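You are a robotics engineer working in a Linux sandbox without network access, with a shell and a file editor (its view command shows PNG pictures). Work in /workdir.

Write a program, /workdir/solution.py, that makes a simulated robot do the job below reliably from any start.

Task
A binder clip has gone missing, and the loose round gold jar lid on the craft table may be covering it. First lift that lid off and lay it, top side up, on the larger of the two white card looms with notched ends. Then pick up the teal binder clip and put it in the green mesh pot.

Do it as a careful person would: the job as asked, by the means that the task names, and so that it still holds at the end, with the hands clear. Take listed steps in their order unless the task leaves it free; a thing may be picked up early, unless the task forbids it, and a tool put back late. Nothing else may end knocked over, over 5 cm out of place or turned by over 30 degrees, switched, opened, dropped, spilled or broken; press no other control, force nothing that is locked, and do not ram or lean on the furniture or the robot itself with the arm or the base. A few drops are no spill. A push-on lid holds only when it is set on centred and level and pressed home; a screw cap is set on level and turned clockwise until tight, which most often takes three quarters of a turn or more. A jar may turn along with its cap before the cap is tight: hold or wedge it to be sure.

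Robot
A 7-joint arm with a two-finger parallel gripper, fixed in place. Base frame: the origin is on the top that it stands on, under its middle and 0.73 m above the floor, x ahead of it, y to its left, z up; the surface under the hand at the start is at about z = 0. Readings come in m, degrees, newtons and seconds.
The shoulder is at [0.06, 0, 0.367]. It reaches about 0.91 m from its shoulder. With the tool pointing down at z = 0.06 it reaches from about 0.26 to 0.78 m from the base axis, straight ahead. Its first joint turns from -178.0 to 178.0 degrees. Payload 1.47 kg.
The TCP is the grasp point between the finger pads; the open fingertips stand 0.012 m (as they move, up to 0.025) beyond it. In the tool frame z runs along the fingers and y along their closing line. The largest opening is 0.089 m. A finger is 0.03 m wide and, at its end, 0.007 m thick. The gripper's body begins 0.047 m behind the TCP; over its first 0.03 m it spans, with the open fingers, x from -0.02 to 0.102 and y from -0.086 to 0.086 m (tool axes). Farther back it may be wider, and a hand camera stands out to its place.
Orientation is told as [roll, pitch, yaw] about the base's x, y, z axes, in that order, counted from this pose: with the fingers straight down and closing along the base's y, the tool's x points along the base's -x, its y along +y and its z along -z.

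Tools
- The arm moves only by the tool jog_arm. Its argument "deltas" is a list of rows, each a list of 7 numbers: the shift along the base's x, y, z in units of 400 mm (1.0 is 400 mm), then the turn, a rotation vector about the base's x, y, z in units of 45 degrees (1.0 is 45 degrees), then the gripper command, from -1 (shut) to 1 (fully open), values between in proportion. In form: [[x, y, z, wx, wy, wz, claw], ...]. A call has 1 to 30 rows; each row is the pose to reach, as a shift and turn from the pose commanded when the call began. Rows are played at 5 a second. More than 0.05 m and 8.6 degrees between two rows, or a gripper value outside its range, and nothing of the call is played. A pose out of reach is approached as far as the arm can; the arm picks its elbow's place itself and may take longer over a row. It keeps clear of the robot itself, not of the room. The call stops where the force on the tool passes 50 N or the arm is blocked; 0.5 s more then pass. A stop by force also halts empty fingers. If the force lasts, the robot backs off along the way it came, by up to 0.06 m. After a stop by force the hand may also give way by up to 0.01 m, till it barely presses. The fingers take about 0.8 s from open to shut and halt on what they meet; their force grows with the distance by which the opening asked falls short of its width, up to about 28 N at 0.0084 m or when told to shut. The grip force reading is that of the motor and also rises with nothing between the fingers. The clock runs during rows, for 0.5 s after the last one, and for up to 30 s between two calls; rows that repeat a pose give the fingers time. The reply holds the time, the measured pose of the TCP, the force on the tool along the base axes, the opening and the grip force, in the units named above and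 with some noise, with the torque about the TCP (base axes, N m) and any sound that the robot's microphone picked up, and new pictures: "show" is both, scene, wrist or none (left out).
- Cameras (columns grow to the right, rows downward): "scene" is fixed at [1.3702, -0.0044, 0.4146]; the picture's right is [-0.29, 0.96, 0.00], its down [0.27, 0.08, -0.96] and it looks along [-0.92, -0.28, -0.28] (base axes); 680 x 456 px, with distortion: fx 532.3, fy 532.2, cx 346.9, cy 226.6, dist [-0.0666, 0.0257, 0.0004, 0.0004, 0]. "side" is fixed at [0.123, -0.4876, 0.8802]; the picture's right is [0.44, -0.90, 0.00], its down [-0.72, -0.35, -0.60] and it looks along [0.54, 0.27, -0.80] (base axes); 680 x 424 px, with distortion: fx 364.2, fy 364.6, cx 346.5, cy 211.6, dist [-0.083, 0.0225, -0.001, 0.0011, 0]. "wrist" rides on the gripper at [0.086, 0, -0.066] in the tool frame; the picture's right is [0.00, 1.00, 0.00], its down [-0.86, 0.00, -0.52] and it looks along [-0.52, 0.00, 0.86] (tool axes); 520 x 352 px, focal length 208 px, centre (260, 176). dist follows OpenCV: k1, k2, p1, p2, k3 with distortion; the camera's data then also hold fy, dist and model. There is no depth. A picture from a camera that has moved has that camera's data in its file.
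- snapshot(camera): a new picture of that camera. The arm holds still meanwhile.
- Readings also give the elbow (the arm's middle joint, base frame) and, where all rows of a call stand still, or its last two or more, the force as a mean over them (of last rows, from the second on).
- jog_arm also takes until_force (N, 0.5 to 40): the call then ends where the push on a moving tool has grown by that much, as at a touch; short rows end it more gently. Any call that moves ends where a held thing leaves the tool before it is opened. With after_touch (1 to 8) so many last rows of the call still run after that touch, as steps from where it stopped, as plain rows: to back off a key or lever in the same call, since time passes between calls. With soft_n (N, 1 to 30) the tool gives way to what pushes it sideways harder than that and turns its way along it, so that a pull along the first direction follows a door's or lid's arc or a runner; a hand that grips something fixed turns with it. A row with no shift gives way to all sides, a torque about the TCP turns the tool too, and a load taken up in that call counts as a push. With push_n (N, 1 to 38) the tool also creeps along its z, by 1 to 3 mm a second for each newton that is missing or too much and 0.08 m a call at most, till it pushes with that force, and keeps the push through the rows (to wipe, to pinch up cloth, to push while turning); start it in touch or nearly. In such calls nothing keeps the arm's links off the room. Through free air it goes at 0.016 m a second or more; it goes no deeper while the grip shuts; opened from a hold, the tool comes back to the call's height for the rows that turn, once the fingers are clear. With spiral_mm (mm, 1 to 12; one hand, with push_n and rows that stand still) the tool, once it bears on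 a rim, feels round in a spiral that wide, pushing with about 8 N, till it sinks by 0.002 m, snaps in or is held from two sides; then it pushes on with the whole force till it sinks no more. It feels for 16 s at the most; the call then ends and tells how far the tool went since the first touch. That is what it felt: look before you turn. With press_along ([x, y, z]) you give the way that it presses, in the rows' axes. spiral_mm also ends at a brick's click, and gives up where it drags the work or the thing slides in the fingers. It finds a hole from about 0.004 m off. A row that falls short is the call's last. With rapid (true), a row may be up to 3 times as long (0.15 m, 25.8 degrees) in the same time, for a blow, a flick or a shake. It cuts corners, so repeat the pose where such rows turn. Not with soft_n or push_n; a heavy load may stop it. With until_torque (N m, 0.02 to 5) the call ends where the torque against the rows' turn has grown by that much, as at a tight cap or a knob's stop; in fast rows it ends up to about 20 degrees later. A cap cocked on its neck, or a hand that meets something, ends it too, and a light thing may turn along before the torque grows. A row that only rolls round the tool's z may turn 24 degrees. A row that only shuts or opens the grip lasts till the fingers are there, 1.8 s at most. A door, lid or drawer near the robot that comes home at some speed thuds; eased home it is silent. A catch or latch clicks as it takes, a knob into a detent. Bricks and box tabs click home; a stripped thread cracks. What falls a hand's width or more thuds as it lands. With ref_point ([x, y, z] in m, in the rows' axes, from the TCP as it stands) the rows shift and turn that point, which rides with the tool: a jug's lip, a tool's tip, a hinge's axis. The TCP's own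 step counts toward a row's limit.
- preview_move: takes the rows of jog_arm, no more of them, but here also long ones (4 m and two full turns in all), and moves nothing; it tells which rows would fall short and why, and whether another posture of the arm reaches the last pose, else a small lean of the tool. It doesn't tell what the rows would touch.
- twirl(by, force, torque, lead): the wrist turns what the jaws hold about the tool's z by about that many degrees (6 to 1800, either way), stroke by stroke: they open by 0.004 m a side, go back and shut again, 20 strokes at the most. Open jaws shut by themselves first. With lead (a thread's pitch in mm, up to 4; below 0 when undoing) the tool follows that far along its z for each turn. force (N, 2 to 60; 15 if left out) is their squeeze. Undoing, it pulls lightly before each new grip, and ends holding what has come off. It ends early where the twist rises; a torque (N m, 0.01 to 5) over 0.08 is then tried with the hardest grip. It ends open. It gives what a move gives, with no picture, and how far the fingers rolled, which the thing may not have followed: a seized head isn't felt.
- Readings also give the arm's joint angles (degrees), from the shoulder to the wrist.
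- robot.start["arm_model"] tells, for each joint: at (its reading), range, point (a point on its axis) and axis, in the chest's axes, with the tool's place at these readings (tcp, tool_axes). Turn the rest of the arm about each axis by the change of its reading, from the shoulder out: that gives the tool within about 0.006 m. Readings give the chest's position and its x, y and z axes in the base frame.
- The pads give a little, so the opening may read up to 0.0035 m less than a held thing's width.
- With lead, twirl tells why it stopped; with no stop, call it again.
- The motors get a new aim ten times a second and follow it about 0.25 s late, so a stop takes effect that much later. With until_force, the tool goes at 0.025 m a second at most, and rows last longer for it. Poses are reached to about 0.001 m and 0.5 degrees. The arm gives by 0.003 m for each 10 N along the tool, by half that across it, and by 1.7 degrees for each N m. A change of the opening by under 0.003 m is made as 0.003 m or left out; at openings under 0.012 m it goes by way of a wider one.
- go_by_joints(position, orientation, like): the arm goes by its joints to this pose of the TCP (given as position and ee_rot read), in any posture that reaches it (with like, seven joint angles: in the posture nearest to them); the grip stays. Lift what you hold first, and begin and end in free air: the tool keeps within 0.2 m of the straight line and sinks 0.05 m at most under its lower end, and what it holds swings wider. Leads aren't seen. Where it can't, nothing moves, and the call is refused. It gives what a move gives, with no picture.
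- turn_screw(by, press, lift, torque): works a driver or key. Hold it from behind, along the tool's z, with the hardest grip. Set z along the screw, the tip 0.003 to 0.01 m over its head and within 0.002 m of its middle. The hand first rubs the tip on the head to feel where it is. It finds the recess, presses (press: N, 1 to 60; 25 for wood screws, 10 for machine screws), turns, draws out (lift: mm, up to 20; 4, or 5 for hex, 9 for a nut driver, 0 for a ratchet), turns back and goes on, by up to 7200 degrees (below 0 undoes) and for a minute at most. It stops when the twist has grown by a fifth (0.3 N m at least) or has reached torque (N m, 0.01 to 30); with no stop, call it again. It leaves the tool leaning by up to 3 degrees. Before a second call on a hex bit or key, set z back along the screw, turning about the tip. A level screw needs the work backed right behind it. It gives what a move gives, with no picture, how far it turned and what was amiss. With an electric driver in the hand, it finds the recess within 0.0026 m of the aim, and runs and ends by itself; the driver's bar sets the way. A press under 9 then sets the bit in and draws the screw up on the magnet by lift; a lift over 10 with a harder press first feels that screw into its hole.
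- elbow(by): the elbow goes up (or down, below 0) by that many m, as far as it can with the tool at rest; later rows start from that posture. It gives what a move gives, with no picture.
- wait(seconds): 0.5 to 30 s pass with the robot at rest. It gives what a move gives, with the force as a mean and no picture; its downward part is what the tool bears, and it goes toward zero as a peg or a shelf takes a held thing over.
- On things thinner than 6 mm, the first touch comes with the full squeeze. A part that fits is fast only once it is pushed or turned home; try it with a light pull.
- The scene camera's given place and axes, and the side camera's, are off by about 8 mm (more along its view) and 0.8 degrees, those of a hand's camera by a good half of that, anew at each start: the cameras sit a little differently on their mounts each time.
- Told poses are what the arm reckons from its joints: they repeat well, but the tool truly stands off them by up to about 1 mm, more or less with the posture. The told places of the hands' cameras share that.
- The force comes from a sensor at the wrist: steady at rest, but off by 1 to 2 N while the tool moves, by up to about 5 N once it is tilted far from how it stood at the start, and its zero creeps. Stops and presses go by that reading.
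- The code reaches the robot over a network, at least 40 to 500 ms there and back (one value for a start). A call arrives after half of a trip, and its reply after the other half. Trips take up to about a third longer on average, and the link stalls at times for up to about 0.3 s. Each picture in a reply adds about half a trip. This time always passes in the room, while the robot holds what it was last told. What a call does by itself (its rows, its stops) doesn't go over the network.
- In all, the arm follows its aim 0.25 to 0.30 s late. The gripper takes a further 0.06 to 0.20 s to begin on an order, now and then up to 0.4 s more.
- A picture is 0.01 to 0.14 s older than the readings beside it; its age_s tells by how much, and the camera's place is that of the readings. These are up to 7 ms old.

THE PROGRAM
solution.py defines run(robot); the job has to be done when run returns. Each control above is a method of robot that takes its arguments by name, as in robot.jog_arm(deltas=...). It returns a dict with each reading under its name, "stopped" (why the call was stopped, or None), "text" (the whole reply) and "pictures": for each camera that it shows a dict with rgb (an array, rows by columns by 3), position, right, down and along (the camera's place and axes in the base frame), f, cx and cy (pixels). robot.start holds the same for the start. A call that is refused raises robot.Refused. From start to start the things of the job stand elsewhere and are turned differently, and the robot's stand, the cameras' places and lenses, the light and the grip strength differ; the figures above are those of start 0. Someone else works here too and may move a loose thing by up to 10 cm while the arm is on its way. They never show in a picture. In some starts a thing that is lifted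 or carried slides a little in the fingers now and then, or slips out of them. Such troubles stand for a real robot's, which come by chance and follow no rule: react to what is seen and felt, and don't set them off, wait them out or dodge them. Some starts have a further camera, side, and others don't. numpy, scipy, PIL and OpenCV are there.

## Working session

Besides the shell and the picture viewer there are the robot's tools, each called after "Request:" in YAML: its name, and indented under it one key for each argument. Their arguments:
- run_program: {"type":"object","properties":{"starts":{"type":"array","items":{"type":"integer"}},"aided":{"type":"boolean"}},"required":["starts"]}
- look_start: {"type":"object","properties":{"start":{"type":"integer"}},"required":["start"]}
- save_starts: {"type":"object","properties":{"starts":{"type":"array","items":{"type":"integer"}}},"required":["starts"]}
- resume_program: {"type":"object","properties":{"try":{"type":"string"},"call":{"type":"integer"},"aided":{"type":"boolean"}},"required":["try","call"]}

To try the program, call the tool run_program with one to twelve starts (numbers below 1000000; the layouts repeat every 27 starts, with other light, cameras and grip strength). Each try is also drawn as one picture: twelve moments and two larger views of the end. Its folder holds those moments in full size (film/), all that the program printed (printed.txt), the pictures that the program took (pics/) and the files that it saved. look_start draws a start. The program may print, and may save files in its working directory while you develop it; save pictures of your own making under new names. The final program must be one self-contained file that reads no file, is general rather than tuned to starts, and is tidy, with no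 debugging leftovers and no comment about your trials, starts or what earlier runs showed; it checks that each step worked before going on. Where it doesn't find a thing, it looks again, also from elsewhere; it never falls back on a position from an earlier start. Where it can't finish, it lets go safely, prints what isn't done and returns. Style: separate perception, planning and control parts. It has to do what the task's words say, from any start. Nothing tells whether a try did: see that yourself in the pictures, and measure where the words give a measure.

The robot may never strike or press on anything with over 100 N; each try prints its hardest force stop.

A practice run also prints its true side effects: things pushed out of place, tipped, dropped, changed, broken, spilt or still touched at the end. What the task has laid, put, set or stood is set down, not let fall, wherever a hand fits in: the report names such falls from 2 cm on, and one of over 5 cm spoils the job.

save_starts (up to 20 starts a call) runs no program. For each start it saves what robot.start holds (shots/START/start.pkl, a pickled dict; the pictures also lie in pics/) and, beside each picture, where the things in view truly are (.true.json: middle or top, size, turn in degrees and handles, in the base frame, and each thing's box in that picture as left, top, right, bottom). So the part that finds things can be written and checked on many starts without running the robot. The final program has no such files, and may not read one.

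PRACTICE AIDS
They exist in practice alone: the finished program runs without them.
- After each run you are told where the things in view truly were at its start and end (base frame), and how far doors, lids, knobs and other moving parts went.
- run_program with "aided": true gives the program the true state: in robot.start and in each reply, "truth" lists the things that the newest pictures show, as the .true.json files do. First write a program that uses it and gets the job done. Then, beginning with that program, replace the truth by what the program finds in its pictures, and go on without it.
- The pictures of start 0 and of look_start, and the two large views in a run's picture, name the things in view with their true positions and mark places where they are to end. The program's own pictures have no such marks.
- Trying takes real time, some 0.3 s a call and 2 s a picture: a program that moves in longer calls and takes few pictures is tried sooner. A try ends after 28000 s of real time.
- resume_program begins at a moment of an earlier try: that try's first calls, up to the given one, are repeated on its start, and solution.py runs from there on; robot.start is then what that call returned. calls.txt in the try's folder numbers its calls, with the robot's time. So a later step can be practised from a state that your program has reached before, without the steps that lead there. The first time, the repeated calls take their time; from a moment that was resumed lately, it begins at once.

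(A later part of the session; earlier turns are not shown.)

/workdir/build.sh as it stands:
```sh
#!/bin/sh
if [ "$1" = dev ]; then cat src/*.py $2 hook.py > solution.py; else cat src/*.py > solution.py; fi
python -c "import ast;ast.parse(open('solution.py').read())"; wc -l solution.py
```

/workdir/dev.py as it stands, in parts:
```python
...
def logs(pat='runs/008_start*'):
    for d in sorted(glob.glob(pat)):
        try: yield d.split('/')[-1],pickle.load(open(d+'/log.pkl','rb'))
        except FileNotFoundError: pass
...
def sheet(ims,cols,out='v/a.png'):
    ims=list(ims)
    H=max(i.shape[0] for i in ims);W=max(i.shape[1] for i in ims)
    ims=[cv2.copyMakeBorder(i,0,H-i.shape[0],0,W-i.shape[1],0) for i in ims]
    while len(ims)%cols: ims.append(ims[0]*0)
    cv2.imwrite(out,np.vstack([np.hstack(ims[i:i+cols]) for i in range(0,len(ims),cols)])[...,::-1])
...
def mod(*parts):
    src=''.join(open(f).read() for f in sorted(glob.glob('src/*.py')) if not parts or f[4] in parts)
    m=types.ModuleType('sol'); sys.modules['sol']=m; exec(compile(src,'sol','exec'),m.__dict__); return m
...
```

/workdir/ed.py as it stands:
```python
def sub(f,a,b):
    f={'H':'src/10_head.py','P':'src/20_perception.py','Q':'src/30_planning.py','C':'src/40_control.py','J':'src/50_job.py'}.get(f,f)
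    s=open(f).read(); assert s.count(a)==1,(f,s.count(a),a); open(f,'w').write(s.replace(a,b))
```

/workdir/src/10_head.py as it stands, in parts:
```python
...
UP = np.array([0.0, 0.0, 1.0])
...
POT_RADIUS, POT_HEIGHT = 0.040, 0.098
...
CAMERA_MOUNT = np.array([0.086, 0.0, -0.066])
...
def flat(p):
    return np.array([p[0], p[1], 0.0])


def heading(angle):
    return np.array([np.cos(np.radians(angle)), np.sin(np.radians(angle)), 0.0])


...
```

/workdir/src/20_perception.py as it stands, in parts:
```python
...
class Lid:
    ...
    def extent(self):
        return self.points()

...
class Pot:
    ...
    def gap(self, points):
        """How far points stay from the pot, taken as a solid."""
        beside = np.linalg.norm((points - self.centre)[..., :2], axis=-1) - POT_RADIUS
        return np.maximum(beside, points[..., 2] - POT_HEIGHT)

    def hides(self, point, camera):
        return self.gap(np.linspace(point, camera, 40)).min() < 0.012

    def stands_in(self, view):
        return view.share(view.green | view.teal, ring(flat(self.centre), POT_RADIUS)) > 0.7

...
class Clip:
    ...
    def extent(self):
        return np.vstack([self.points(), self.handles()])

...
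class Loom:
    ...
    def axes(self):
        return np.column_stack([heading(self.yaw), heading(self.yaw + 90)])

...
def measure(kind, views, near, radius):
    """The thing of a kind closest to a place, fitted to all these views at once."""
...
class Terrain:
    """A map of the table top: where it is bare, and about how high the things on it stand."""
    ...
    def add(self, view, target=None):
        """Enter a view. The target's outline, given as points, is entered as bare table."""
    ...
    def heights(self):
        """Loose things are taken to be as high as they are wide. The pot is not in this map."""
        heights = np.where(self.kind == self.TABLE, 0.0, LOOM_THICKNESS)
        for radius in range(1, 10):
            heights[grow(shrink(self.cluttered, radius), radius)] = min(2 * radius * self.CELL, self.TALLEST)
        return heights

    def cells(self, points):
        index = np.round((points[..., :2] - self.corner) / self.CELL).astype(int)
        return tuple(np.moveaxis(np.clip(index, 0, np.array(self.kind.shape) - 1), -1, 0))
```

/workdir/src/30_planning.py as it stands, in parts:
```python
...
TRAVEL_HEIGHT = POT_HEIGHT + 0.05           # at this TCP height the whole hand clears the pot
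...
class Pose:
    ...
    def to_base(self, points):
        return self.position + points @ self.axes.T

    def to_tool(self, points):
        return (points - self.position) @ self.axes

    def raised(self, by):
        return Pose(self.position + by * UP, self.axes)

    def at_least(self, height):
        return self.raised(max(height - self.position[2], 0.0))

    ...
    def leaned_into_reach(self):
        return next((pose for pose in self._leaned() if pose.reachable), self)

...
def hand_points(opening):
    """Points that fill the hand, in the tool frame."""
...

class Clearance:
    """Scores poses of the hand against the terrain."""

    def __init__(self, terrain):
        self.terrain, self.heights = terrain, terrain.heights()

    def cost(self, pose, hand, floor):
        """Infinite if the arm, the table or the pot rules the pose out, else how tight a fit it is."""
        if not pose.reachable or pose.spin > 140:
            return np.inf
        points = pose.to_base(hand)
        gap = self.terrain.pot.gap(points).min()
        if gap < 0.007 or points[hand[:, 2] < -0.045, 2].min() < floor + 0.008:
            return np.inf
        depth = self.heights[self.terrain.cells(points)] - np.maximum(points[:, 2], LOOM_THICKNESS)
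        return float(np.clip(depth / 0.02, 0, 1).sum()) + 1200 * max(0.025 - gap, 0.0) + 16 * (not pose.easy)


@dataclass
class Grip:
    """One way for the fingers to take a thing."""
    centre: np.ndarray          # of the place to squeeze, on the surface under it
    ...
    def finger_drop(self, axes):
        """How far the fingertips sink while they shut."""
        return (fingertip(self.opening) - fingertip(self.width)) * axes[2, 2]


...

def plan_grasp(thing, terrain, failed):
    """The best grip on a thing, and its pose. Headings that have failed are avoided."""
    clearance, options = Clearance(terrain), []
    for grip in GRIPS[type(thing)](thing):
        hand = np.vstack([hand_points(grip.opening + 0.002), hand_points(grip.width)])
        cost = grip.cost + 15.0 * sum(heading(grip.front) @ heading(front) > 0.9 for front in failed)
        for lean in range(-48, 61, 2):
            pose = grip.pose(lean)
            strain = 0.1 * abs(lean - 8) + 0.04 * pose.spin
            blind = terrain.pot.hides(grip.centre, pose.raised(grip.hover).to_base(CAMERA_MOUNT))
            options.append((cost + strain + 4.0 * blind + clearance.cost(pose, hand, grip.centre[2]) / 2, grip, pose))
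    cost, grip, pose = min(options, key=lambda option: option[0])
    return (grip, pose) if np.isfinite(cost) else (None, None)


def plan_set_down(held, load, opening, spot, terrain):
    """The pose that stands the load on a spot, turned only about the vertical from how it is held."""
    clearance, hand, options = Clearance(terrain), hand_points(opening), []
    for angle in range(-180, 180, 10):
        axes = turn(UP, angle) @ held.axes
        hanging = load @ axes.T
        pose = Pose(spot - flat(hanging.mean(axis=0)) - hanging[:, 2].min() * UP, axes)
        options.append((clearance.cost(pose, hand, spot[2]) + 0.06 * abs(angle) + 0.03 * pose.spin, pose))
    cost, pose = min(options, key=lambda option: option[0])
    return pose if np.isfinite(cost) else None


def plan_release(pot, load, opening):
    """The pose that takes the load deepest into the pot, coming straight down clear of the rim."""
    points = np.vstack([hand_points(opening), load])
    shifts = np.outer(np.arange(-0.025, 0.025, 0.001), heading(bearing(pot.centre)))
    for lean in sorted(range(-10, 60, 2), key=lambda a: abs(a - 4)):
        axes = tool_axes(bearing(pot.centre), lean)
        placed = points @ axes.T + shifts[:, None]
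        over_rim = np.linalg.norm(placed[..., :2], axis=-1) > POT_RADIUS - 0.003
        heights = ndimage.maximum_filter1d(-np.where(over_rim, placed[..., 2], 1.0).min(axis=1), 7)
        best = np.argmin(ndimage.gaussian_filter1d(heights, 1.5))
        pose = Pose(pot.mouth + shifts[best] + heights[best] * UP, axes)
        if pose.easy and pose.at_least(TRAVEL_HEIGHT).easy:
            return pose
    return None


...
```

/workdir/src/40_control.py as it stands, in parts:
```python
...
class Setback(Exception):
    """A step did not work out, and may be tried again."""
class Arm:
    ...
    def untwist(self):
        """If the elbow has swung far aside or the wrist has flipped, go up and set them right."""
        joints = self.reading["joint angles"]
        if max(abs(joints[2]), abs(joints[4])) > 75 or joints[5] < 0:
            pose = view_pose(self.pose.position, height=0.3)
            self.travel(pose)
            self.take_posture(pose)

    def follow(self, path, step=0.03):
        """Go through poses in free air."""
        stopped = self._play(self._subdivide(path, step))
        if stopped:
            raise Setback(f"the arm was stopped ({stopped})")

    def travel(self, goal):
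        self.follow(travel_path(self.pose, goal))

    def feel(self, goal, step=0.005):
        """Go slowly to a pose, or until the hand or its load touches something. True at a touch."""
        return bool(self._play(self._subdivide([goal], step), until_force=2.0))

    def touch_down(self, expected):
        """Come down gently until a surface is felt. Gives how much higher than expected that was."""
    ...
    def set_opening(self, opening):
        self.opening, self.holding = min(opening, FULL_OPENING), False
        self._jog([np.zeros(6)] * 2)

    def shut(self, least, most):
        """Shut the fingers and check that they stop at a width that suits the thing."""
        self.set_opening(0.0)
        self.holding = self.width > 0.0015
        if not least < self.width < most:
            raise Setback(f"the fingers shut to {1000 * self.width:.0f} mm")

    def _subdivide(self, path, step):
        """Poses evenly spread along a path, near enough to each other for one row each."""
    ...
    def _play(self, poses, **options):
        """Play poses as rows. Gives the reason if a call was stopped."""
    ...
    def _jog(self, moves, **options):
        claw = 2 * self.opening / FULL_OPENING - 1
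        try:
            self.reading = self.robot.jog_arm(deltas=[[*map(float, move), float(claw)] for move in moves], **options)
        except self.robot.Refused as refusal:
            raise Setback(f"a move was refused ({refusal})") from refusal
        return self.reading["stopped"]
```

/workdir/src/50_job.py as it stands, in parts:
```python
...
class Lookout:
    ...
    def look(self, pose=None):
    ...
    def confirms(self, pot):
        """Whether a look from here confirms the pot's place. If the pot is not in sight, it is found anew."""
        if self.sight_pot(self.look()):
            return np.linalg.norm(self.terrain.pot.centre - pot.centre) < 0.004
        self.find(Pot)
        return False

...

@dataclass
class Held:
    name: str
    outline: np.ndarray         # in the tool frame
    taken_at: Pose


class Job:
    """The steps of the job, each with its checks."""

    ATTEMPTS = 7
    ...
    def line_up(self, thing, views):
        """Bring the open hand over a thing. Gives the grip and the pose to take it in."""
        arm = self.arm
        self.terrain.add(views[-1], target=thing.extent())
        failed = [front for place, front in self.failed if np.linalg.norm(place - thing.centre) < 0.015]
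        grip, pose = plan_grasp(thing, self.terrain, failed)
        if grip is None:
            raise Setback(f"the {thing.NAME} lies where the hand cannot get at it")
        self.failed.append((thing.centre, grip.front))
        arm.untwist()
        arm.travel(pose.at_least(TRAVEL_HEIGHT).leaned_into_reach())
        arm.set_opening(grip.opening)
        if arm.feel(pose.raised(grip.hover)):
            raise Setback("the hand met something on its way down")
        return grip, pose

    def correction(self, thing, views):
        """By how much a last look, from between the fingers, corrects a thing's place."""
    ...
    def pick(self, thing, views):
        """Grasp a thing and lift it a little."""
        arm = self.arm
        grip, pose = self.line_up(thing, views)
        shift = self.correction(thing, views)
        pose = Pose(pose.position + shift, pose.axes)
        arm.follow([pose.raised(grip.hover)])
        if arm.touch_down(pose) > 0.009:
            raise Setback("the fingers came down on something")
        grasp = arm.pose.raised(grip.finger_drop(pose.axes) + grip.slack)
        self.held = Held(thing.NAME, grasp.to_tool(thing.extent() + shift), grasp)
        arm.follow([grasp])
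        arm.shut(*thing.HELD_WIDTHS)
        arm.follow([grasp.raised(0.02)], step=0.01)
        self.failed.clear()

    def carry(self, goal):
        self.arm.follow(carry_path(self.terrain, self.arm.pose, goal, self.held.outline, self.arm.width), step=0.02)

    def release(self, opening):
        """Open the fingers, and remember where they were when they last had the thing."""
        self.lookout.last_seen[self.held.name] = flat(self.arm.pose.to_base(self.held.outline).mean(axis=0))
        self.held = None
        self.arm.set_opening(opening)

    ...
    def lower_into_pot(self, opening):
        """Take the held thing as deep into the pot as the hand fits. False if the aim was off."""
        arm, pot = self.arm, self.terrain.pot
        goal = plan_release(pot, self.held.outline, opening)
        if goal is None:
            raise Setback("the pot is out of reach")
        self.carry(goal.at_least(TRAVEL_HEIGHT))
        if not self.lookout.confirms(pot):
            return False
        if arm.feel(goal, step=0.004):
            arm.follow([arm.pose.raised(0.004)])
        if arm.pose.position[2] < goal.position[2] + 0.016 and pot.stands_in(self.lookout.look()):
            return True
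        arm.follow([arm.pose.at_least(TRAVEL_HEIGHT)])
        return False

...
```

View /workdir/v/a.png

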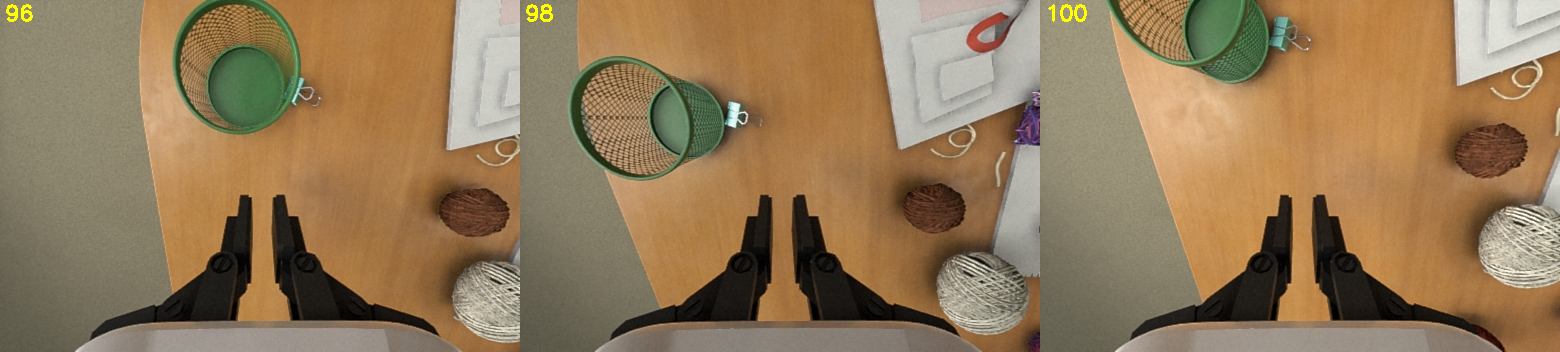

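```bash
cd /workdir && cat > /tmp/e.py <<'EOF'
from ed import sub
sub('Q','''class Clearance:
    """Scores poses of the hand against the terrain."""

    def __init__(self, terrain):
        self.terrain, self.heights = terrain, terrain.heights()

''','''class Clearance:
    """Scores poses of the hand against the terrain."""

    POT_GAP = 0.007

    def __init__(self, terrain):
        self.terrain, self.heights = terrain, terrain.heights()

    def slide(self, pose, hand):
        """The level move by which fingertips can get to a pose too near the pot to come down on."""
        points, pot = pose.to_base(hand), self.terrain.pot
        gaps, low = pot.gap(points), points[:, 2] < 0.035
        if gaps[low].min() < min(self.POT_GAP, gaps[~low].min() - 0.004):
            way = np.cross(UP, pose.axes[:, 1])
            way *= np.sign(way @ (pot.centre - pose.position))
            for length in np.arange(0.004, 0.034, 0.004):
                if pot.gap(points - length * way).min() >= self.POT_GAP:
                    return length * way
        return np.zeros(3)

''')
sub('Q','if gap < 0.007 or points','if gap < self.POT_GAP or points')
sub('Q','''    def raised(self, by):
        return Pose(self.position + by * UP, self.axes)
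''','''    def shifted(self, by):
        return Pose(self.position + by, self.axes)

    def raised(self, by):
        return self.shifted(by * UP)
''')
sub('Q','''def plan_grasp(thing, terrain, failed):
    """The best grip on a thing, and its pose. Headings that have failed are avoided."""
''','''@dataclass
class Grasp:
    grip: Grip
    landing: Pose               # where the open hand comes down on the surface
    slide: np.ndarray           # from there to the thing


def plan_grasp(thing, terrain, failed):
    """The best grasp on a thing, or None. Headings that have failed are avoided."""
''')
sub('Q','''            pose = grip.pose(lean)
            strain = 0.1 * abs(lean - 8) + 0.04 * pose.spin
            blind = terrain.pot.hides(grip.centre, pose.raised(grip.hover).to_base(CAMERA_MOUNT))
            options.append((cost + strain + 4.0 * blind + clearance.cost(pose, hand, grip.centre[2]) / 2, grip, pose))
    cost, grip, pose = min(options, key=lambda option: option[0])
    return (grip, pose) if np.isfinite(cost) else (None, None)
''','''            pose = grip.pose(lean)
            slide = clearance.slide(pose, hand)
            landing = pose.shifted(-slide)
            strain = 0.1 * abs(lean - 8) + 0.04 * pose.spin + 500 * np.linalg.norm(slide)
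            blind = terrain.pot.hides(grip.centre, landing.raised(grip.hover).to_base(CAMERA_MOUNT))
            tightness = clearance.cost(landing, hand, grip.centre[2]) / 2
            options.append((cost + strain + 4.0 * blind + tightness, Grasp(grip, landing, slide)))
    return cheapest(options)
''')
sub('Q','''    cost, pose = min(options, key=lambda option: option[0])
    return pose if np.isfinite(cost) else None
''','''    return cheapest(options)
''')
sub('Q','''class Clearance:
''','''def cheapest(options):
    """Of (cost, option) pairs the cheapest option, or None if all are ruled out."""
    cost, option = min(options, key=lambda pair: pair[0])
    return option if np.isfinite(cost) else None


class Clearance:
''')
sub('Q','''def plan_release(pot, load, opening):
    """The pose that takes the load deepest into the pot, coming straight down clear of the rim."""
    points = np.vstack([hand_points(opening), load])
''','''def plan_release(pot, load, centre, opening):
    """The pose with the load centred just inside the pot's mouth, and the one that takes it deepest."""
    points = np.vstack([hand_points(opening), load, 2 * centre - load])
''')
sub('Q','''        pose = Pose(pot.mouth + shifts[best] + heights[best] * UP, axes)
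        if pose.easy and pose.at_least(TRAVEL_HEIGHT).easy:
            return pose
''','''        deepest = Pose(pot.mouth + shifts[best] + heights[best] * UP, axes)
        entry = Pose(pot.mouth - axes @ centre, axes).raised(-0.008).at_least(deepest.position[2])
        if deepest.easy and entry.at_least(TRAVEL_HEIGHT).easy:
            return entry, deepest
''')
sub('C','''    def feel(self, goal, step=0.005):
        """Go slowly to a pose, or until the hand or its load touches something. True at a touch."""
        return bool(self._play(self._subdivide([goal], step), until_force=2.0))
''','''    def feel(self, *path, step=0.005):
        """Go slowly through poses, or until the hand or its load touches something. True at a touch."""
        return bool(self._play(self._subdivide(path, step), until_force=2.0))
''')
sub('J','''    outline: np.ndarray         # in the tool frame
    taken_at: Pose
''','''    centre: np.ndarray          # in the tool frame
    outline: np.ndarray         # in the tool frame
    put_back_at: Pose
''')
sub('J','''        """Bring the open hand over a thing. Gives the grip and the pose to take it in."""''','''        """Plan a grasp on a thing, and bring the open hand over it."""''')
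sub('J','''        grip, pose = plan_grasp(thing, self.terrain, failed)
        if grip is None:
            raise Setback(f"the {thing.NAME} lies where the hand cannot get at it")
        self.failed.append((thing.centre, grip.front))
        arm.untwist()
        arm.travel(pose.at_least(TRAVEL_HEIGHT).leaned_into_reach())
        arm.set_opening(grip.opening)
        if arm.feel(pose.raised(grip.hover)):
            raise Setback("the hand met something on its way down")
        return grip, pose
''','''        grasp = plan_grasp(thing, self.terrain, failed)
        if grasp is None:
            raise Setback(f"the {thing.NAME} lies where the hand cannot get at it")
        self.failed.append((thing.centre, grasp.grip.front))
        arm.untwist()
        arm.travel(grasp.landing.at_least(TRAVEL_HEIGHT).leaned_into_reach())
        arm.set_opening(grasp.grip.opening)
        if arm.feel(grasp.landing.raised(grasp.grip.hover)):
            raise Setback("the hand met something on its way down")
        return grasp
''')
sub('J','''        grip, pose = self.line_up(thing, views)
        shift = self.correction(thing, views)
        pose = Pose(pose.position + shift, pose.axes)
        arm.follow([pose.raised(grip.hover)])
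        if arm.touch_down(pose) > 0.009:
            raise Setback("the fingers came down on something")
        grasp = arm.pose.raised(grip.finger_drop(pose.axes) + grip.slack)
        self.held = Held(thing.NAME, grasp.to_tool(thing.extent() + shift), grasp)
        arm.follow([grasp])
        arm.shut(*thing.HELD_WIDTHS)
        arm.follow([grasp.raised(0.02)], step=0.01)
''','''        grasp = self.line_up(thing, views)
        shift = self.correction(thing, views)
        grip, landing = grasp.grip, grasp.landing.shifted(shift)
        arm.follow([landing.raised(grip.hover)])
        if arm.touch_down(landing) > 0.009:
            raise Setback("the fingers came down on something")
        clear = arm.pose.raised(grip.finger_drop(landing.axes) + grip.slack)
        around = clear.shifted(grasp.slide)
        self.held = Held(thing.NAME, around.to_tool(thing.centre + shift), around.to_tool(thing.extent() + shift), clear)
        arm.follow([clear, around], step=0.004)
        arm.shut(*thing.HELD_WIDTHS)
        arm.follow([clear.raised(0.02)], step=0.01)
''')
sub('J','flat(self.arm.pose.to_base(self.held.outline).mean(axis=0))','flat(self.arm.pose.to_base(self.held.centre))')
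s=open('src/50_job.py').read().replace('taken_at','put_back_at'); open('src/50_job.py','w').write(s)
sub('J','''        goal = plan_release(pot, self.held.outline, opening)
        if goal is None:
            raise Setback("the pot is out of reach")
        self.carry(goal.at_least(TRAVEL_HEIGHT))
        if not self.lookout.confirms(pot):
            return False
        if arm.feel(goal, step=0.004):
            arm.follow([arm.pose.raised(0.004)])
        if arm.pose.position[2] < goal.position[2] + 0.016 and pot.stands_in(self.lookout.look()):
            return True
''','''        way_in = plan_release(pot, self.held.outline, self.held.centre, opening)
        if way_in is None:
            raise Setback("the pot is out of reach")
        self.carry(way_in[0].at_least(TRAVEL_HEIGHT))
        if not self.lookout.confirms(pot):
            return False
        if arm.feel(*way_in, step=0.004):
            arm.follow([arm.pose.raised(0.003)])
        if arm.pose.to_base(self.held.centre)[2] < POT_HEIGHT - 0.004 and pot.stands_in(self.lookout.look()):
            return True
''')
EOF
PYTHONPATH=. python /tmp/e.py && cat > t23.py <<'EOF'
from dev import *
import time
S=mod(); np.set_printoptions(precision=3,suppress=True,linewidth=200)
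T=S.Terrain(); T.kind[:]=T.TABLE
rng=np.random.default_rng(0)
for px,py in ((0.669,0.0),(0.48,-0.05),(0.82,-0.1)):
    T.pot=S.Pot(np.array([px,py,0.049]))
    for d in (0.049,0.058,0.07):
        row=[]
        for az in range(0,360,45):
            c=S.Clip(np.array([px,py,0.005])+d*S.heading(az),az+rng.uniform(-90,90))
            t=time.time(); g=S.plan_grasp(c,T,[])
            if g is None: row.append('   none   ')
            else:
                lean=np.degrees(np.arcsin(g.landing.axes[2,0])); row.append('%3d/%+3d/%2d'%((g.grip.front-c.yaw)%180,lean,np.linalg.norm(g.slide)*1000))
        print(px,d,' '.join(row),'%.1fs'%(time.time()-t))
for r in (0.4,0.6,0.8,0.85,0.9,0.94):
    pot=S.Pot(np.array([r,0,0.049])); c=S.Clip(np.array([0.5,0,0.005]),0.0); g=S.Grip(S.flat(c.centre),0,0.025,0.04,0.0035,0,0,0).pose(8)
    w=S.plan_release(pot,g.to_tool(c.extent()),g.to_tool(c.centre),0.031)
    print(r,w and (w[0].position-[r,0,0],w[1].position-[r,0,0],w[1].to_base(g.to_tool(c.centre))-[r,0,0],np.degrees(np.arcsin(w[0].axes[2,0])).round()))
EOF
python t23.py
```

```text
0.669 0.049    none     30/-12/24 105/+59/20  75/+24/23 165/+59/28 120/+24/24   0/-12/24 149/-12/24 1.3s
0.669 0.058    none    105/-14/12   0/+59/28  60/+59/16   0/+59/32 105/+59/12   0/-12/24   0/+58/32 1.1s
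0.669 0.07    none      0/-12/ 0   0/-12/12   0/-16/ 4 150/+59/20  15/+59/16   0/-12/ 8 150/-14/ 0 0.9s
0.48 0.049   0/-12/24   0/-12/23 105/+56/20  60/+59/24   0/+22/32   0/+59/24   0/-12/28   0/-12/24 1.3s
0.48 0.058   0/+59/32   0/-12/24   0/+59/ 8   0/+59/16   0/+59/ 7 150/-12/24 135/-12/20   0/-14/20 1.3s
0.48 0.07   0/-16/ 4   0/-10/ 8 179/+59/ 0   0/+59/ 4   0/+59/ 0 120/+59/ 0   0/+59/11   0/-14/ 8 1.0s
0.82 0.049    none       none    179/+59/32  15/+24/32 120/+22/20  45/+22/32 165/+58/32    none    1.1s
0.82 0.058    none       none     75/+56/16  59/+59/12   0/+20/16   0/+59/28  30/+58/24    none    1.1s
0.82 0.07    none       none     90/+52/ 8  90/+38/ 4   0/+20/ 8  60/+36/ 4 105/+54/11    none    0.8s
0.4 (array([0.002, 0.   , 0.111]), array([0.   , 0.   , 0.081]), array([-0.002, -0.   ,  0.06 ]), np.float64(0.0))
0.6 (array([0.001, 0.   , 0.111]), array([0.001, 0.   , 0.082]), array([ 0.   , -0.   ,  0.061]), np.float64(4.0))
0.8 (array([-0.   ,  0.   ,  0.111]), array([0.001, 0.   , 0.083]), array([ 0.001, -0.   ,  0.062]), np.float64(6.0))
0.85 (array([-0.005,  0.   ,  0.11 ]), array([0.001, 0.   , 0.092]), array([ 0.006, -0.   ,  0.072]), np.float64(20.0))
0.9 (array([-0.01 ,  0.   ,  0.108]), array([-0.003,  0.   ,  0.098]), array([ 0.007, -0.   ,  0.08 ]), np.float64(36.0))
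0.94 None
```

```bash
cd /workdir && cat > /tmp/e.py <<'EOF'
from ed import sub
sub('Q','for lean in range(-48, 61, 2):','for lean in range(-40, 51, 2):')
EOF
PYTHONPATH=. python /tmp/e.py && python t23.py | head -9 && python - <<'EOF'
from dev import *
S=mod(); ims=[]
for rn,L in logs('runs/016_*'):
    e=[l for l in L if l['tag']=='carry_path']
    lid=e[0]; P=np.array(lid['path']); print(rn,'lid path z',(P[:,2]*1000).round().astype(int).tolist())
    k=lid['kind']; im=np.array([(0,0,0),(160,110,60),(255,255,255),(200,0,0)],np.uint8)[k]
    T=S.Terrain(); im=cv2.resize(im,None,fx=3,fy=3,interpolation=cv2.INTER_NEAREST)
    for p in P: i,j=T.cells(p); cv2.circle(im,(int(j*3),int(i*3)),2,(0,200,255),-1)
    i,j=T.cells(np.array([0.5,-0.48,0])); ims.append(im[i*3-150:i*3+150,j*3-150:j*3+150][::-1,::-1].copy())
sheet(ims,4)
EOF
```

```text
0.669 0.049    none     30/-12/24 105/+50/24  75/+24/23 165/+50/32 120/+24/24   0/-12/24 149/-12/24 1.3s
0.669 0.058    none    105/-14/12   0/+50/32  60/+50/20 165/+50/28 105/+50/16   0/-12/24   0/+50/32 1.1s
0.669 0.07    none      0/-12/ 0   0/-12/12   0/-16/ 4  75/+50/ 0  60/-12/ 0   0/-12/ 8 150/-14/ 0 0.9s
0.48 0.049   0/-12/24   0/-12/23  60/-14/28  60/+50/28   0/+22/32   0/+22/28   0/-12/28   0/-12/24 1.2s
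0.48 0.058  30/-14/23   0/-12/24   0/-14/12   0/+50/20   0/+48/12 150/-12/24 135/-12/20   0/-14/20 1.1s
0.48 0.07   0/-16/ 4   0/-10/ 8 179/+48/ 4   0/+50/ 8   0/+50/ 4 149/-14/16   0/+22/20   0/-14/ 8 0.9s
0.82 0.049    none       none    164/+22/32  15/+24/32 120/+22/20  45/+22/32 165/+50/32    none    0.9s
0.82 0.058    none       none     75/+50/16  59/+50/16   0/+20/16   0/+50/32  30/+46/28    none    0.8s
0.82 0.07    none       none     90/+24/12  90/+38/ 4   0/+20/ 8  60/+36/ 4 105/+50/11    none    0.6s
016_start27 lid path z [103, 103, 103, 103, 103, 91, 69, 52, 52, 52, 52, 52]
016_start28 lid path z [101, 101, 101, 101, 98, 76, 55, 50, 50, 50, 50, 50]
016_start29 lid path z [101, 101, 101, 101, 100, 79, 57, 52, 50, 50, 50]
016_start30 lid path z [108, 108, 108, 108, 100, 79, 58, 60, 60, 60, 60, 57]
016_start31 lid path z [101, 101, 101, 101, 101, 98, 77, 51, 50, 50, 50, 50]
016_start32 lid path z [100, 100, 100, 100, 98, 76, 57, 49, 49, 49, 49, 49]
016_start33 lid path z [103, 103, 103, 103, 103, 91, 70, 52, 52, 52, 52, 52]
016_start34 lid path z [102, 102, 102, 102, 102, 98, 79, 57, 51, 51, 51, 51]
```

View /workdir/v/a.png

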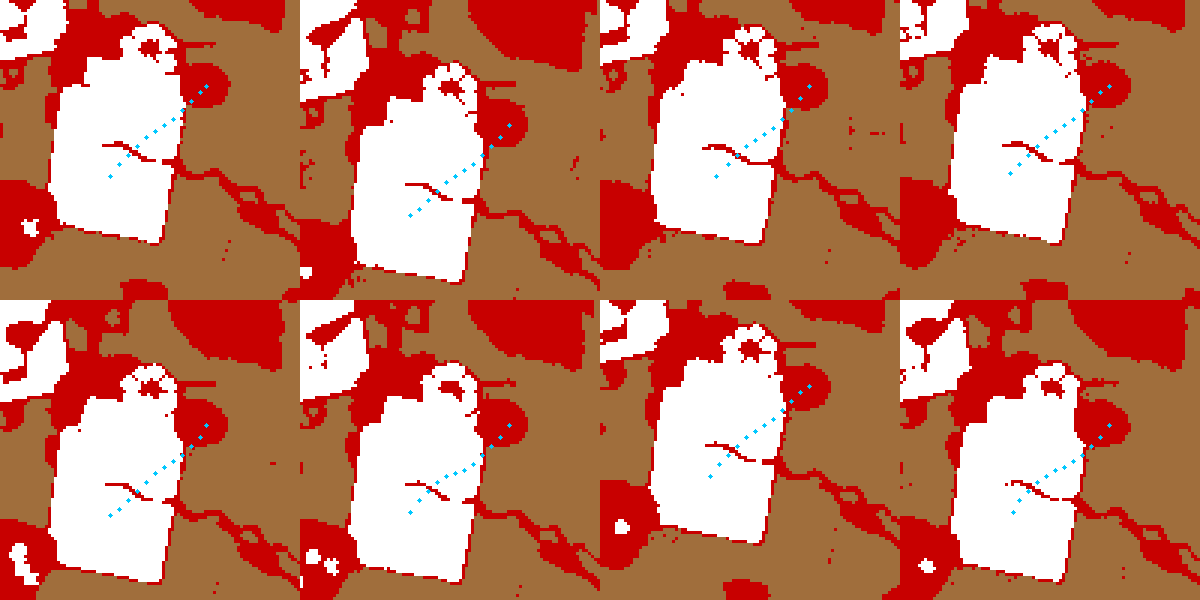

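```bash
cd /workdir && cat > /tmp/e.py <<'EOF'
from ed import sub
sub('J','''        view = self.lookout.look()
        seen = measure(''','''        view = self.lookout.look()
        self.terrain.add(view, target=thing.extent())
        seen = measure(''')
sub('J','arm.follow([clear.raised(0.02)], step=0.01)','arm.follow([clear.raised(0.028)], step=0.01)')
sub('Q','''    lowest[0], lowest[-1] = max(lowest[0], start.position[2]), max(lowest[-1], goal.position[2])
''','''    lowest = np.maximum(lowest, start.position[2] * (along < 0.06))
    lowest[-1] = max(lowest[-1], goal.position[2])
''')
EOF
PYTHONPATH=. python /tmp/e.py && cat > ex8.py <<'EOF'


# ---- experiment: drop the clip just outside the pot ----
_drops={'n':0}
_carry=Job.carry
def carry(self,goal):
    arm=self.arm
    if self.held.name!='lid' and _drops['n']<1:
        _drops['n']+=1
        rng=np.random.default_rng(int(arm.robot.start['pictures']['wrist']['rgb'].sum())+SEED)
        az=rng.uniform(130,310); g=goal.shifted(0.062*heading(az)+flat(self.terrain.pot.centre-goal.to_base(self.held.centre)))
        _carry(self,g); arm.feel(g.raised(-0.05)); arm.follow([arm.pose.raised(0.002)]); w=arm.width
        arm.opening=w+0.006; arm._jog([np.zeros(6)]*2); arm.opening=0.0; arm._jog([np.zeros(6)]*2)
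        print('DROP az',round(az),arm.pose.position.round(3)); arm.holding=False
        raise Setback('artificial slip')
    return _carry(self,goal)
Job.carry=carry
SEED=0
EOF
./build.sh dev ex8.py
```

```text
1565 solution.py
```

Request:
run_program:
  starts: [35,36,37,38,39,40]
  aided: true

```text
start 35: the program ran to its end; ended at 248 s after 177 calls; force stops 0; side effects: none; picture: runs/017_start35/film.png
truly, at the start (base frame, m): lid middle [0.582, -0.561, 0.015], turned -1.0 degrees; large card loom middle [0.5, -0.441, 0.003], turned 0.0 degrees; hook pot middle [0.829, -0.067, 0.049], turned 8.0 degrees; yarn ball middle [0.528, -0.253, 0.024]; yarn ball middle [0.408, -0.307, 0.032]; yarn end middle [0.353, -0.317, 0.003]; yarn strand middle [0.597, -0.297, 0.002]; yarn strand middle [0.551, -0.348, 0.002]; foam board offcut middle [0.662, -0.293, 0.013], turned 0.0 degrees; yarn ball middle [0.225, -0.271, 0.031]; foam board offcut middle [0.667, -0.282, 0.009], turned 0.0 degrees; violet-purple yarn hank middle [0.6, -0.374, 0.014], turned 0.0 degrees
truly, at the end (base frame, m): lid middle [0.467, -0.428, 0.013], turned -8.0 degrees; large card loom middle [0.5, -0.441, 0.003], turned 0.0 degrees; binder clip middle [0.783, -0.019, 0.016], turned 90.0 degrees; hook pot middle [0.881, -0.15, 0.049], turned 8.0 degrees; binder clip arm middle [0.777, -0.019, 0.018], turned to -0.0 degrees (shut 0.0, open 34.0); slate-purple yarn hank middle [0.832, -0.288, 0.014], turned 0.0 degrees; foam board middle [0.724, -0.289, 0.004], turned 0.0 degrees; pink-yarn braiding disc middle [0.849, -0.3, 0.025], turned 0.0 degrees; dark teal yarn hank middle [0.888, -0.28, 0.011], turned 0.0 degrees; fabric scrap middle [0.762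, -0.299, 0.006], its own corners [[0.726, -0.355, 0.01], [0.802, -0.347, 0.006], [0.797, -0.244, 0.007], [0.721, -0.252, 0.007]], 100% lying open; foam board offcut middle [0.667, -0.282, 0.009], turned 0.0 degrees; foam board offcut middle [0.662, -0.293, 0.013], turned 0.0 degrees; small fabric scrap middle [0.797, -0.319, 0.007], its own corners [[0.785, -0.355, 0.006], [0.822, -0.342, 0.006], [0.811, -0.283, 0.006], [0.77, -0.295, 0.007]], 100% lying open; wine-red yarn hank middle [0.863, -0.322, 0.011], turned 0.0 degrees; bronze-gold tinsel hank middle [0.898, -0.31, 0.008], turned 0.0 degrees; cerise-pink yarn hank middle [0.834, -0.332, 0.014], turned 0.0 degrees
truly, parts that move: binder clip arm turns from 0 (shut) to 34 (open) degrees: -0 at the start, -0 to -0 on the way, -0 at the end
DROP az 141 [ 0.792 -0.028  0.124]
Setback: artificial slip.
Setback: the binder clip is not seen between the fingers.
Setback: the binder clip is not seen between the fingers.
Setback: the binder clip is not seen between the fingers.
Setback: the binder clip is not seen between the fingers.
Setback: the binder clip is not seen between the fingers.
Setback: the binder clip is not seen between the fingers.
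Giving up: too many attempts have failed.
Done: lay the lid on the large loom.
Not done: put the binder clip in the pot.

start 36: the program ran to its end; ended at 411 s after 294 calls; force stops 0; side effects: disc pink tipped; disc pink was pushed out of place; hank jade was pushed out of place; disc pink was dropped, not set down; picture: runs/017_start36/film.png
truly, at the start (base frame, m): lid middle [0.532, -0.561, 0.015], turned -1.0 degrees; large card loom middle [0.45, -0.441, 0.003], turned 0.0 degrees; hook pot middle [0.674, -0.101, 0.049], turned 52.0 degrees; red-and-blue-yarn braiding disc middle [0.213, -0.45, 0.021], turned 0.0 degrees; yarn strand middle [0.254, -0.477, 0.017]; royal blue yarn hank middle [0.158, -0.506, 0.008], turned 0.0 degrees; maroon and purple yarn hank middle [0.205, -0.434, 0.015], turned 0.0 degrees; plum-purple yarn hank middle [0.175, -0.471, 0.009], turned 0.0 degrees; yarn strand middle [0.188, -0.516, 0.006]; long silver tinsel hank middle [0.189, -0.499, 0.005], turned 0.0 degrees; sparkly teal yarn hank middle [0.225, -0.506, 0.004]; short silver tinsel hank middle [0.147, -0.475, 0.005], turned 0.0 degrees; scarlet-red yarn hank middle [0.256, -0.477, 0.008]; rainbow yarn hank middle [0.133, -0.543, 0.007], turned 0.0 degrees; yarn strand middle [0.154, -0.449, 0.004]; yarn strand middle [0.139, -0.504, 0.002]
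truly, at the end (base frame, m): lid middle [0.411, -0.43, 0.013], turned 5.0 degrees; large card loom middle [0.45, -0.441, 0.003], turned 0.0 degrees; binder clip middle [0.68, -0.107, 0.015], turned -139.0 degrees; hook pot middle [0.679, -0.091, 0.049], turned 53.0 degrees; yarn ball middle [0.358, -0.307, 0.032]; yarn end middle [0.342, -0.352, 0.003]; yarn end middle [0.303, -0.317, 0.003]; yarn ball middle [0.478, -0.253, 0.024]; yarn strand middle [0.501, -0.348, 0.002]; yarn strand middle [0.254, -0.477, 0.017]; violet-purple yarn hank middle [0.55, -0.374, 0.014], turned 0.0 degrees; scarlet-red yarn hank middle [0.256, -0.477, 0.008]; red-and-blue-yarn braiding disc middle [0.213, -0.45, 0.021], turned 0.0 degrees; yarn strand middle [0.547, -0.297, 0.002]; maroon and purple yarn hank middle [0.205, -0.434, 0.015], turned 0.0 degrees; lilac-purple yarn hank middle [0.582, -0.39, 0.013], turned 0.0 degrees
truly, parts that move: binder clip arm turns from 0 (shut) to 34 (open) degrees: -0 at the start, -0 to -0 on the way, -0 at the end
DROP az 264 [ 0.671 -0.168  0.101]
Setback: artificial slip.
Setback: the fingers shut to 0 mm.
Setback: the thing slipped out of the fingers.
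Setback: the thing slipped out of the fingers.
Setback: the binder clip is not seen in the pot.
Done: lay the lid on the large loom.
Done: put the binder clip in the pot.

start 37: the program ran to its end; ended at 147 s after 98 calls; force stops 0; side effects: none; picture: runs/017_start37/film.png
truly, at the start (base frame, m): lid middle [0.582, -0.561, 0.015], turned -1.0 degrees; large card loom middle [0.5, -0.441, 0.003], turned 0.0 degrees; hook pot middle [0.776, -0.134, 0.049], turned 24.0 degrees; ribbon spool middle [0.093, -0.594, 0.035], turned 122.0 degrees; beige-yarn braiding disc middle [0.031, -0.383, 0.029], turned 0.0 degrees; rust-red yarn hank middle [0.05, -0.455, 0.009]; oatmeal yarn hank middle [0.054, -0.404, 0.013], turned 0.0 degrees; yarn strand middle [0.078, -0.407, 0.01]; weaving comb middle [0.098, -0.524, 0.002], turned 0.0 degrees; flecked grey yarn hank middle [0.02, -0.41, 0.013], turned 0.0 degrees; mustard-yellow yarn hank middle [0.001, -0.43, 0.007], turned 0.0 degrees; dusty pink yarn hank middle [0.086, -0.364, 0.011]; rainbow yarn hank middle [0.183, -0.543, 0.007], turned 0.0 degrees; yarn strand middle [-0.01, -0.444, 0.001]; royal blue yarn hank middle [0.208, -0.506, 0.008], turned 0.0 degrees; short silver tinsel hank middle [0.197, -0.475, 0.005], turned 0.0 degrees
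truly, at the end (base frame, m): lid middle [0.462, -0.43, 0.013], turned -9.0 degrees; large card loom middle [0.5, -0.441, 0.003], turned 0.0 degrees; binder clip middle [0.762, -0.132, 0.012], turned 79.0 degrees; hook pot middle [0.777, -0.134, 0.049], turned 24.0 degrees; yarn ball middle [0.408, -0.307, 0.032]; yarn end middle [0.392, -0.352, 0.003]; yarn end middle [0.353, -0.317, 0.003]; yarn ball middle [0.528, -0.253, 0.024]; yarn strand middle [0.551, -0.348, 0.002]; yarn strand middle [0.304, -0.477, 0.017]; scarlet-red yarn hank middle [0.306, -0.477, 0.008]; violet-purple yarn hank middle [0.6, -0.374, 0.014], turned 0.0 degrees; red-and-blue-yarn braiding disc middle [0.263, -0.45, 0.021], turned 0.0 degrees; maroon and purple yarn hank middle [0.255, -0.434, 0.015], turned 0.0 degrees; yarn strand middle [0.597, -0.297, 0.002]; lilac-purple yarn hank middle [0.632, -0.39, 0.013], turned 1.0 degrees
truly, parts that move: binder clip arm turns from 0 (shut) to 34 (open) degrees: -0 at the start, -0 to -0 on the way, -0 at the end
DROP az 183 [ 0.724 -0.142  0.124]
Setback: artificial slip.
Done: lay the lid on the large loom.
Done: put the binder clip in the pot.

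start 38: the program ran to its end; ended at 188 s after 100 calls; force stops 0; side effects: none; picture: runs/017_start38/film.png
truly, at the start (base frame, m): lid middle [0.582, -0.561, 0.015], turned -1.0 degrees; large card loom middle [0.5, -0.441, 0.003], turned 0.0 degrees; binder clip middle [0.584, -0.563, 0.005], turned -8.0 degrees; hook pot middle [0.493, -0.06, 0.049], turned -2.0 degrees; yarn ball middle [0.225, -0.271, 0.031]; dusty pink yarn hank middle [0.086, -0.364, 0.011]; beige-yarn braiding disc middle [0.031, -0.383, 0.029], turned 0.0 degrees; yarn strand middle [0.078, -0.407, 0.01]; red-and-blue-yarn braiding disc middle [0.263, -0.45, 0.021], turned 0.0 degrees; oatmeal yarn hank middle [0.054, -0.404, 0.013], turned 0.0 degrees; maroon and purple yarn hank middle [0.255, -0.434, 0.015], turned 0.0 degrees; sandy beige yarn hank middle [0.015, -0.366, 0.013], turned 0.0 degrees; plum-purple yarn hank middle [0.225, -0.471, 0.009], turned 0.0 degrees; flecked grey yarn hank middle [0.02, -0.41, 0.013], turned 0.0 degrees; short silver tinsel hank middle [0.197, -0.475, 0.005], turned 0.0 degrees; rust-red yarn hank middle [0.05, -0.455, 0.009]
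truly, at the end (base frame, m): lid middle [0.462, -0.43, 0.013], turned -17.0 degrees; large card loom middle [0.5, -0.441, 0.003], turned 0.0 degrees; hook pot middle [0.464, -0.145, 0.049], turned -2.0 degrees; yarn ball middle [0.408, -0.307, 0.032]; yarn end middle [0.353, -0.317, 0.003]; yarn ball middle [0.225, -0.271, 0.031]; yarn ball middle [0.528, -0.253, 0.024]; red-and-blue-yarn braiding disc middle [0.263, -0.45, 0.021], turned 0.0 degrees; maroon and purple yarn hank middle [0.255, -0.434, 0.015], turned 0.0 degrees; yarn strand middle [0.304, -0.477, 0.017]; binder clip arm middle [0.448, -0.138, 0.015], turned to -0.0 degrees (shut 0.0, open 34.0); scarlet-red yarn hank middle [0.306, -0.477, 0.008]; yarn strand middle [0.551, -0.348, 0.002]; plum-purple yarn hank middle [0.225, -0.471, 0.009], turned 0.0 degrees; sparkly teal yarn hank middle [0.275, -0.506, 0.004]; long silver tinsel hank middle [0.239, -0.499, 0.005], turned 0.0 degrees
truly, parts that move: binder clip arm turns from 0 (shut) to 34 (open) degrees: -0 at the start, -0 to -0 on the way, -0 at the end
DROP az 223 [ 0.453 -0.106  0.124]
Setback: artificial slip.
Done: lay the lid on the large loom.
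Done: put the binder clip in the pot.

start 39: the program ran to its end; ended at 141 s after 98 calls; force stops 0; side effects: none; picture: runs/017_start39/film.png
truly, at the start (base frame, m): lid middle [0.532, -0.561, 0.015], turned -1.0 degrees; large card loom middle [0.45, -0.441, 0.003], turned 0.0 degrees; hook pot middle [0.556, -0.064, 0.049], turned 48.0 degrees; yarn ball middle [0.175, -0.271, 0.031]; yarn ball middle [0.358, -0.307, 0.032]; red-and-blue-yarn braiding disc middle [0.213, -0.45, 0.021], turned 0.0 degrees; maroon and purple yarn hank middle [0.205, -0.434, 0.015], turned 0.0 degrees; yarn end middle [0.303, -0.317, 0.003]; yarn strand middle [0.254, -0.477, 0.017]; yarn strand middle [0.154, -0.449, 0.004]; plum-purple yarn hank middle [0.175, -0.471, 0.009], turned 0.0 degrees; scarlet-red yarn hank middle [0.256, -0.477, 0.008]; short silver tinsel hank middle [0.147, -0.475, 0.005], turned 0.0 degrees; long silver tinsel hank middle [0.189, -0.499, 0.005], turned 0.0 degrees; sparkly teal yarn hank middle [0.225, -0.506, 0.004]; royal blue yarn hank middle [0.158, -0.506, 0.008], turned 0.0 degrees
truly, at the end (base frame, m): lid middle [0.413, -0.429, 0.013], turned 1.0 degrees; large card loom middle [0.45, -0.441, 0.003], turned 0.0 degrees; binder clip middle [0.551, -0.061, 0.009], turned 125.0 degrees; hook pot middle [0.557, -0.06, 0.049], turned 48.0 degrees; yarn ball middle [0.358, -0.307, 0.032]; yarn end middle [0.342, -0.352, 0.003]; yarn end middle [0.303, -0.317, 0.003]; yarn ball middle [0.478, -0.253, 0.024]; yarn strand middle [0.501, -0.348, 0.002]; violet-purple yarn hank middle [0.55, -0.374, 0.014], turned 0.0 degrees; yarn strand middle [0.254, -0.477, 0.017]; scarlet-red yarn hank middle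 [0.256, -0.477, 0.008]; red-and-blue-yarn braiding disc middle [0.213, -0.45, 0.021], turned 0.0 degrees; yarn strand middle [0.547, -0.297, 0.002]; maroon and purple yarn hank middle [0.205, -0.434, 0.015], turned 0.0 degrees; lilac-purple yarn hank middle [0.582, -0.39, 0.013], turned 0.0 degrees
truly, parts that move: binder clip arm turns from 0 (shut) to 34 (open) degrees: -0 at the start, -0 to -0 on the way, -0 at the end
DROP az 262 [ 0.552 -0.126  0.116]
Setback: artificial slip.
Done: lay the lid on the large loom.
Done: put the binder clip in the pot.

start 40: the program ran to its end; ended at 165 s after 97 calls; force stops 0; side effects: none; picture: runs/017_start40/film.png
truly, at the start (base frame, m): lid middle [0.532, -0.561, 0.015], turned -1.0 degrees; large card loom middle [0.45, -0.441, 0.003], turned 0.0 degrees; hook pot middle [0.605, 0.072, 0.049], turned -95.0 degrees; red-and-blue-yarn braiding disc middle [0.213, -0.45, 0.021], turned 0.0 degrees; yarn strand middle [0.254, -0.477, 0.017]; maroon and purple yarn hank middle [0.205, -0.434, 0.015], turned 0.0 degrees; scarlet-red yarn hank middle [0.256, -0.477, 0.008]; plum-purple yarn hank middle [0.175, -0.471, 0.009], turned 0.0 degrees; sparkly teal yarn hank middle [0.225, -0.506, 0.004]; long silver tinsel hank middle [0.189, -0.499, 0.005], turned 0.0 degrees; yarn strand middle [0.188, -0.516, 0.006]; royal blue yarn hank middle [0.158, -0.506, 0.008], turned 0.0 degrees; yarn strand middle [0.154, -0.449, 0.004]; short silver tinsel hank middle [0.147, -0.475, 0.005], turned 0.0 degrees; yarn strand middle [0.139, -0.504, 0.002]; rainbow yarn hank middle [0.133, -0.543, 0.007], turned 0.0 degrees
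truly, at the end (base frame, m): lid middle [0.413, -0.427, 0.013], turned -5.0 degrees; large card loom middle [0.45, -0.441, 0.003], turned 0.0 degrees; binder clip middle [0.591, 0.069, 0.009], turned 98.0 degrees; hook pot middle [0.605, 0.072, 0.049], turned -95.0 degrees; yarn ball middle [0.358, -0.307, 0.032]; yarn end middle [0.342, -0.352, 0.003]; yarn end middle [0.303, -0.317, 0.003]; yarn ball middle [0.478, -0.253, 0.024]; yarn strand middle [0.501, -0.348, 0.002]; yarn strand middle [0.254, -0.477, 0.017]; violet-purple yarn hank middle [0.55, -0.374, 0.014], turned 0.0 degrees; scarlet-red yarn hank middle [0.256, -0.477, 0.008]; red-and-blue-yarn braiding disc middle [0.213, -0.45, 0.021], turned 0.0 degrees; yarn strand middle [0.547, -0.297, 0.002]; maroon and purple yarn hank middle [0.205, -0.434, 0.015], turned 0.0 degrees; lilac-purple yarn hank middle [0.582, -0.39, 0.013], turned 1.0 degrees
truly, parts that move: binder clip arm turns from 0 (shut) to 34 (open) degrees: -0 at the start, -0 to -0 on the way, -0 at the end
Setback: the thing slipped out of the fingers.
Setback: the binder clip is not seen between the fingers.
Setback: the thing slipped out of the fingers.
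Done: lay the lid on the large loom.
Done: put the binder clip in the pot.
```

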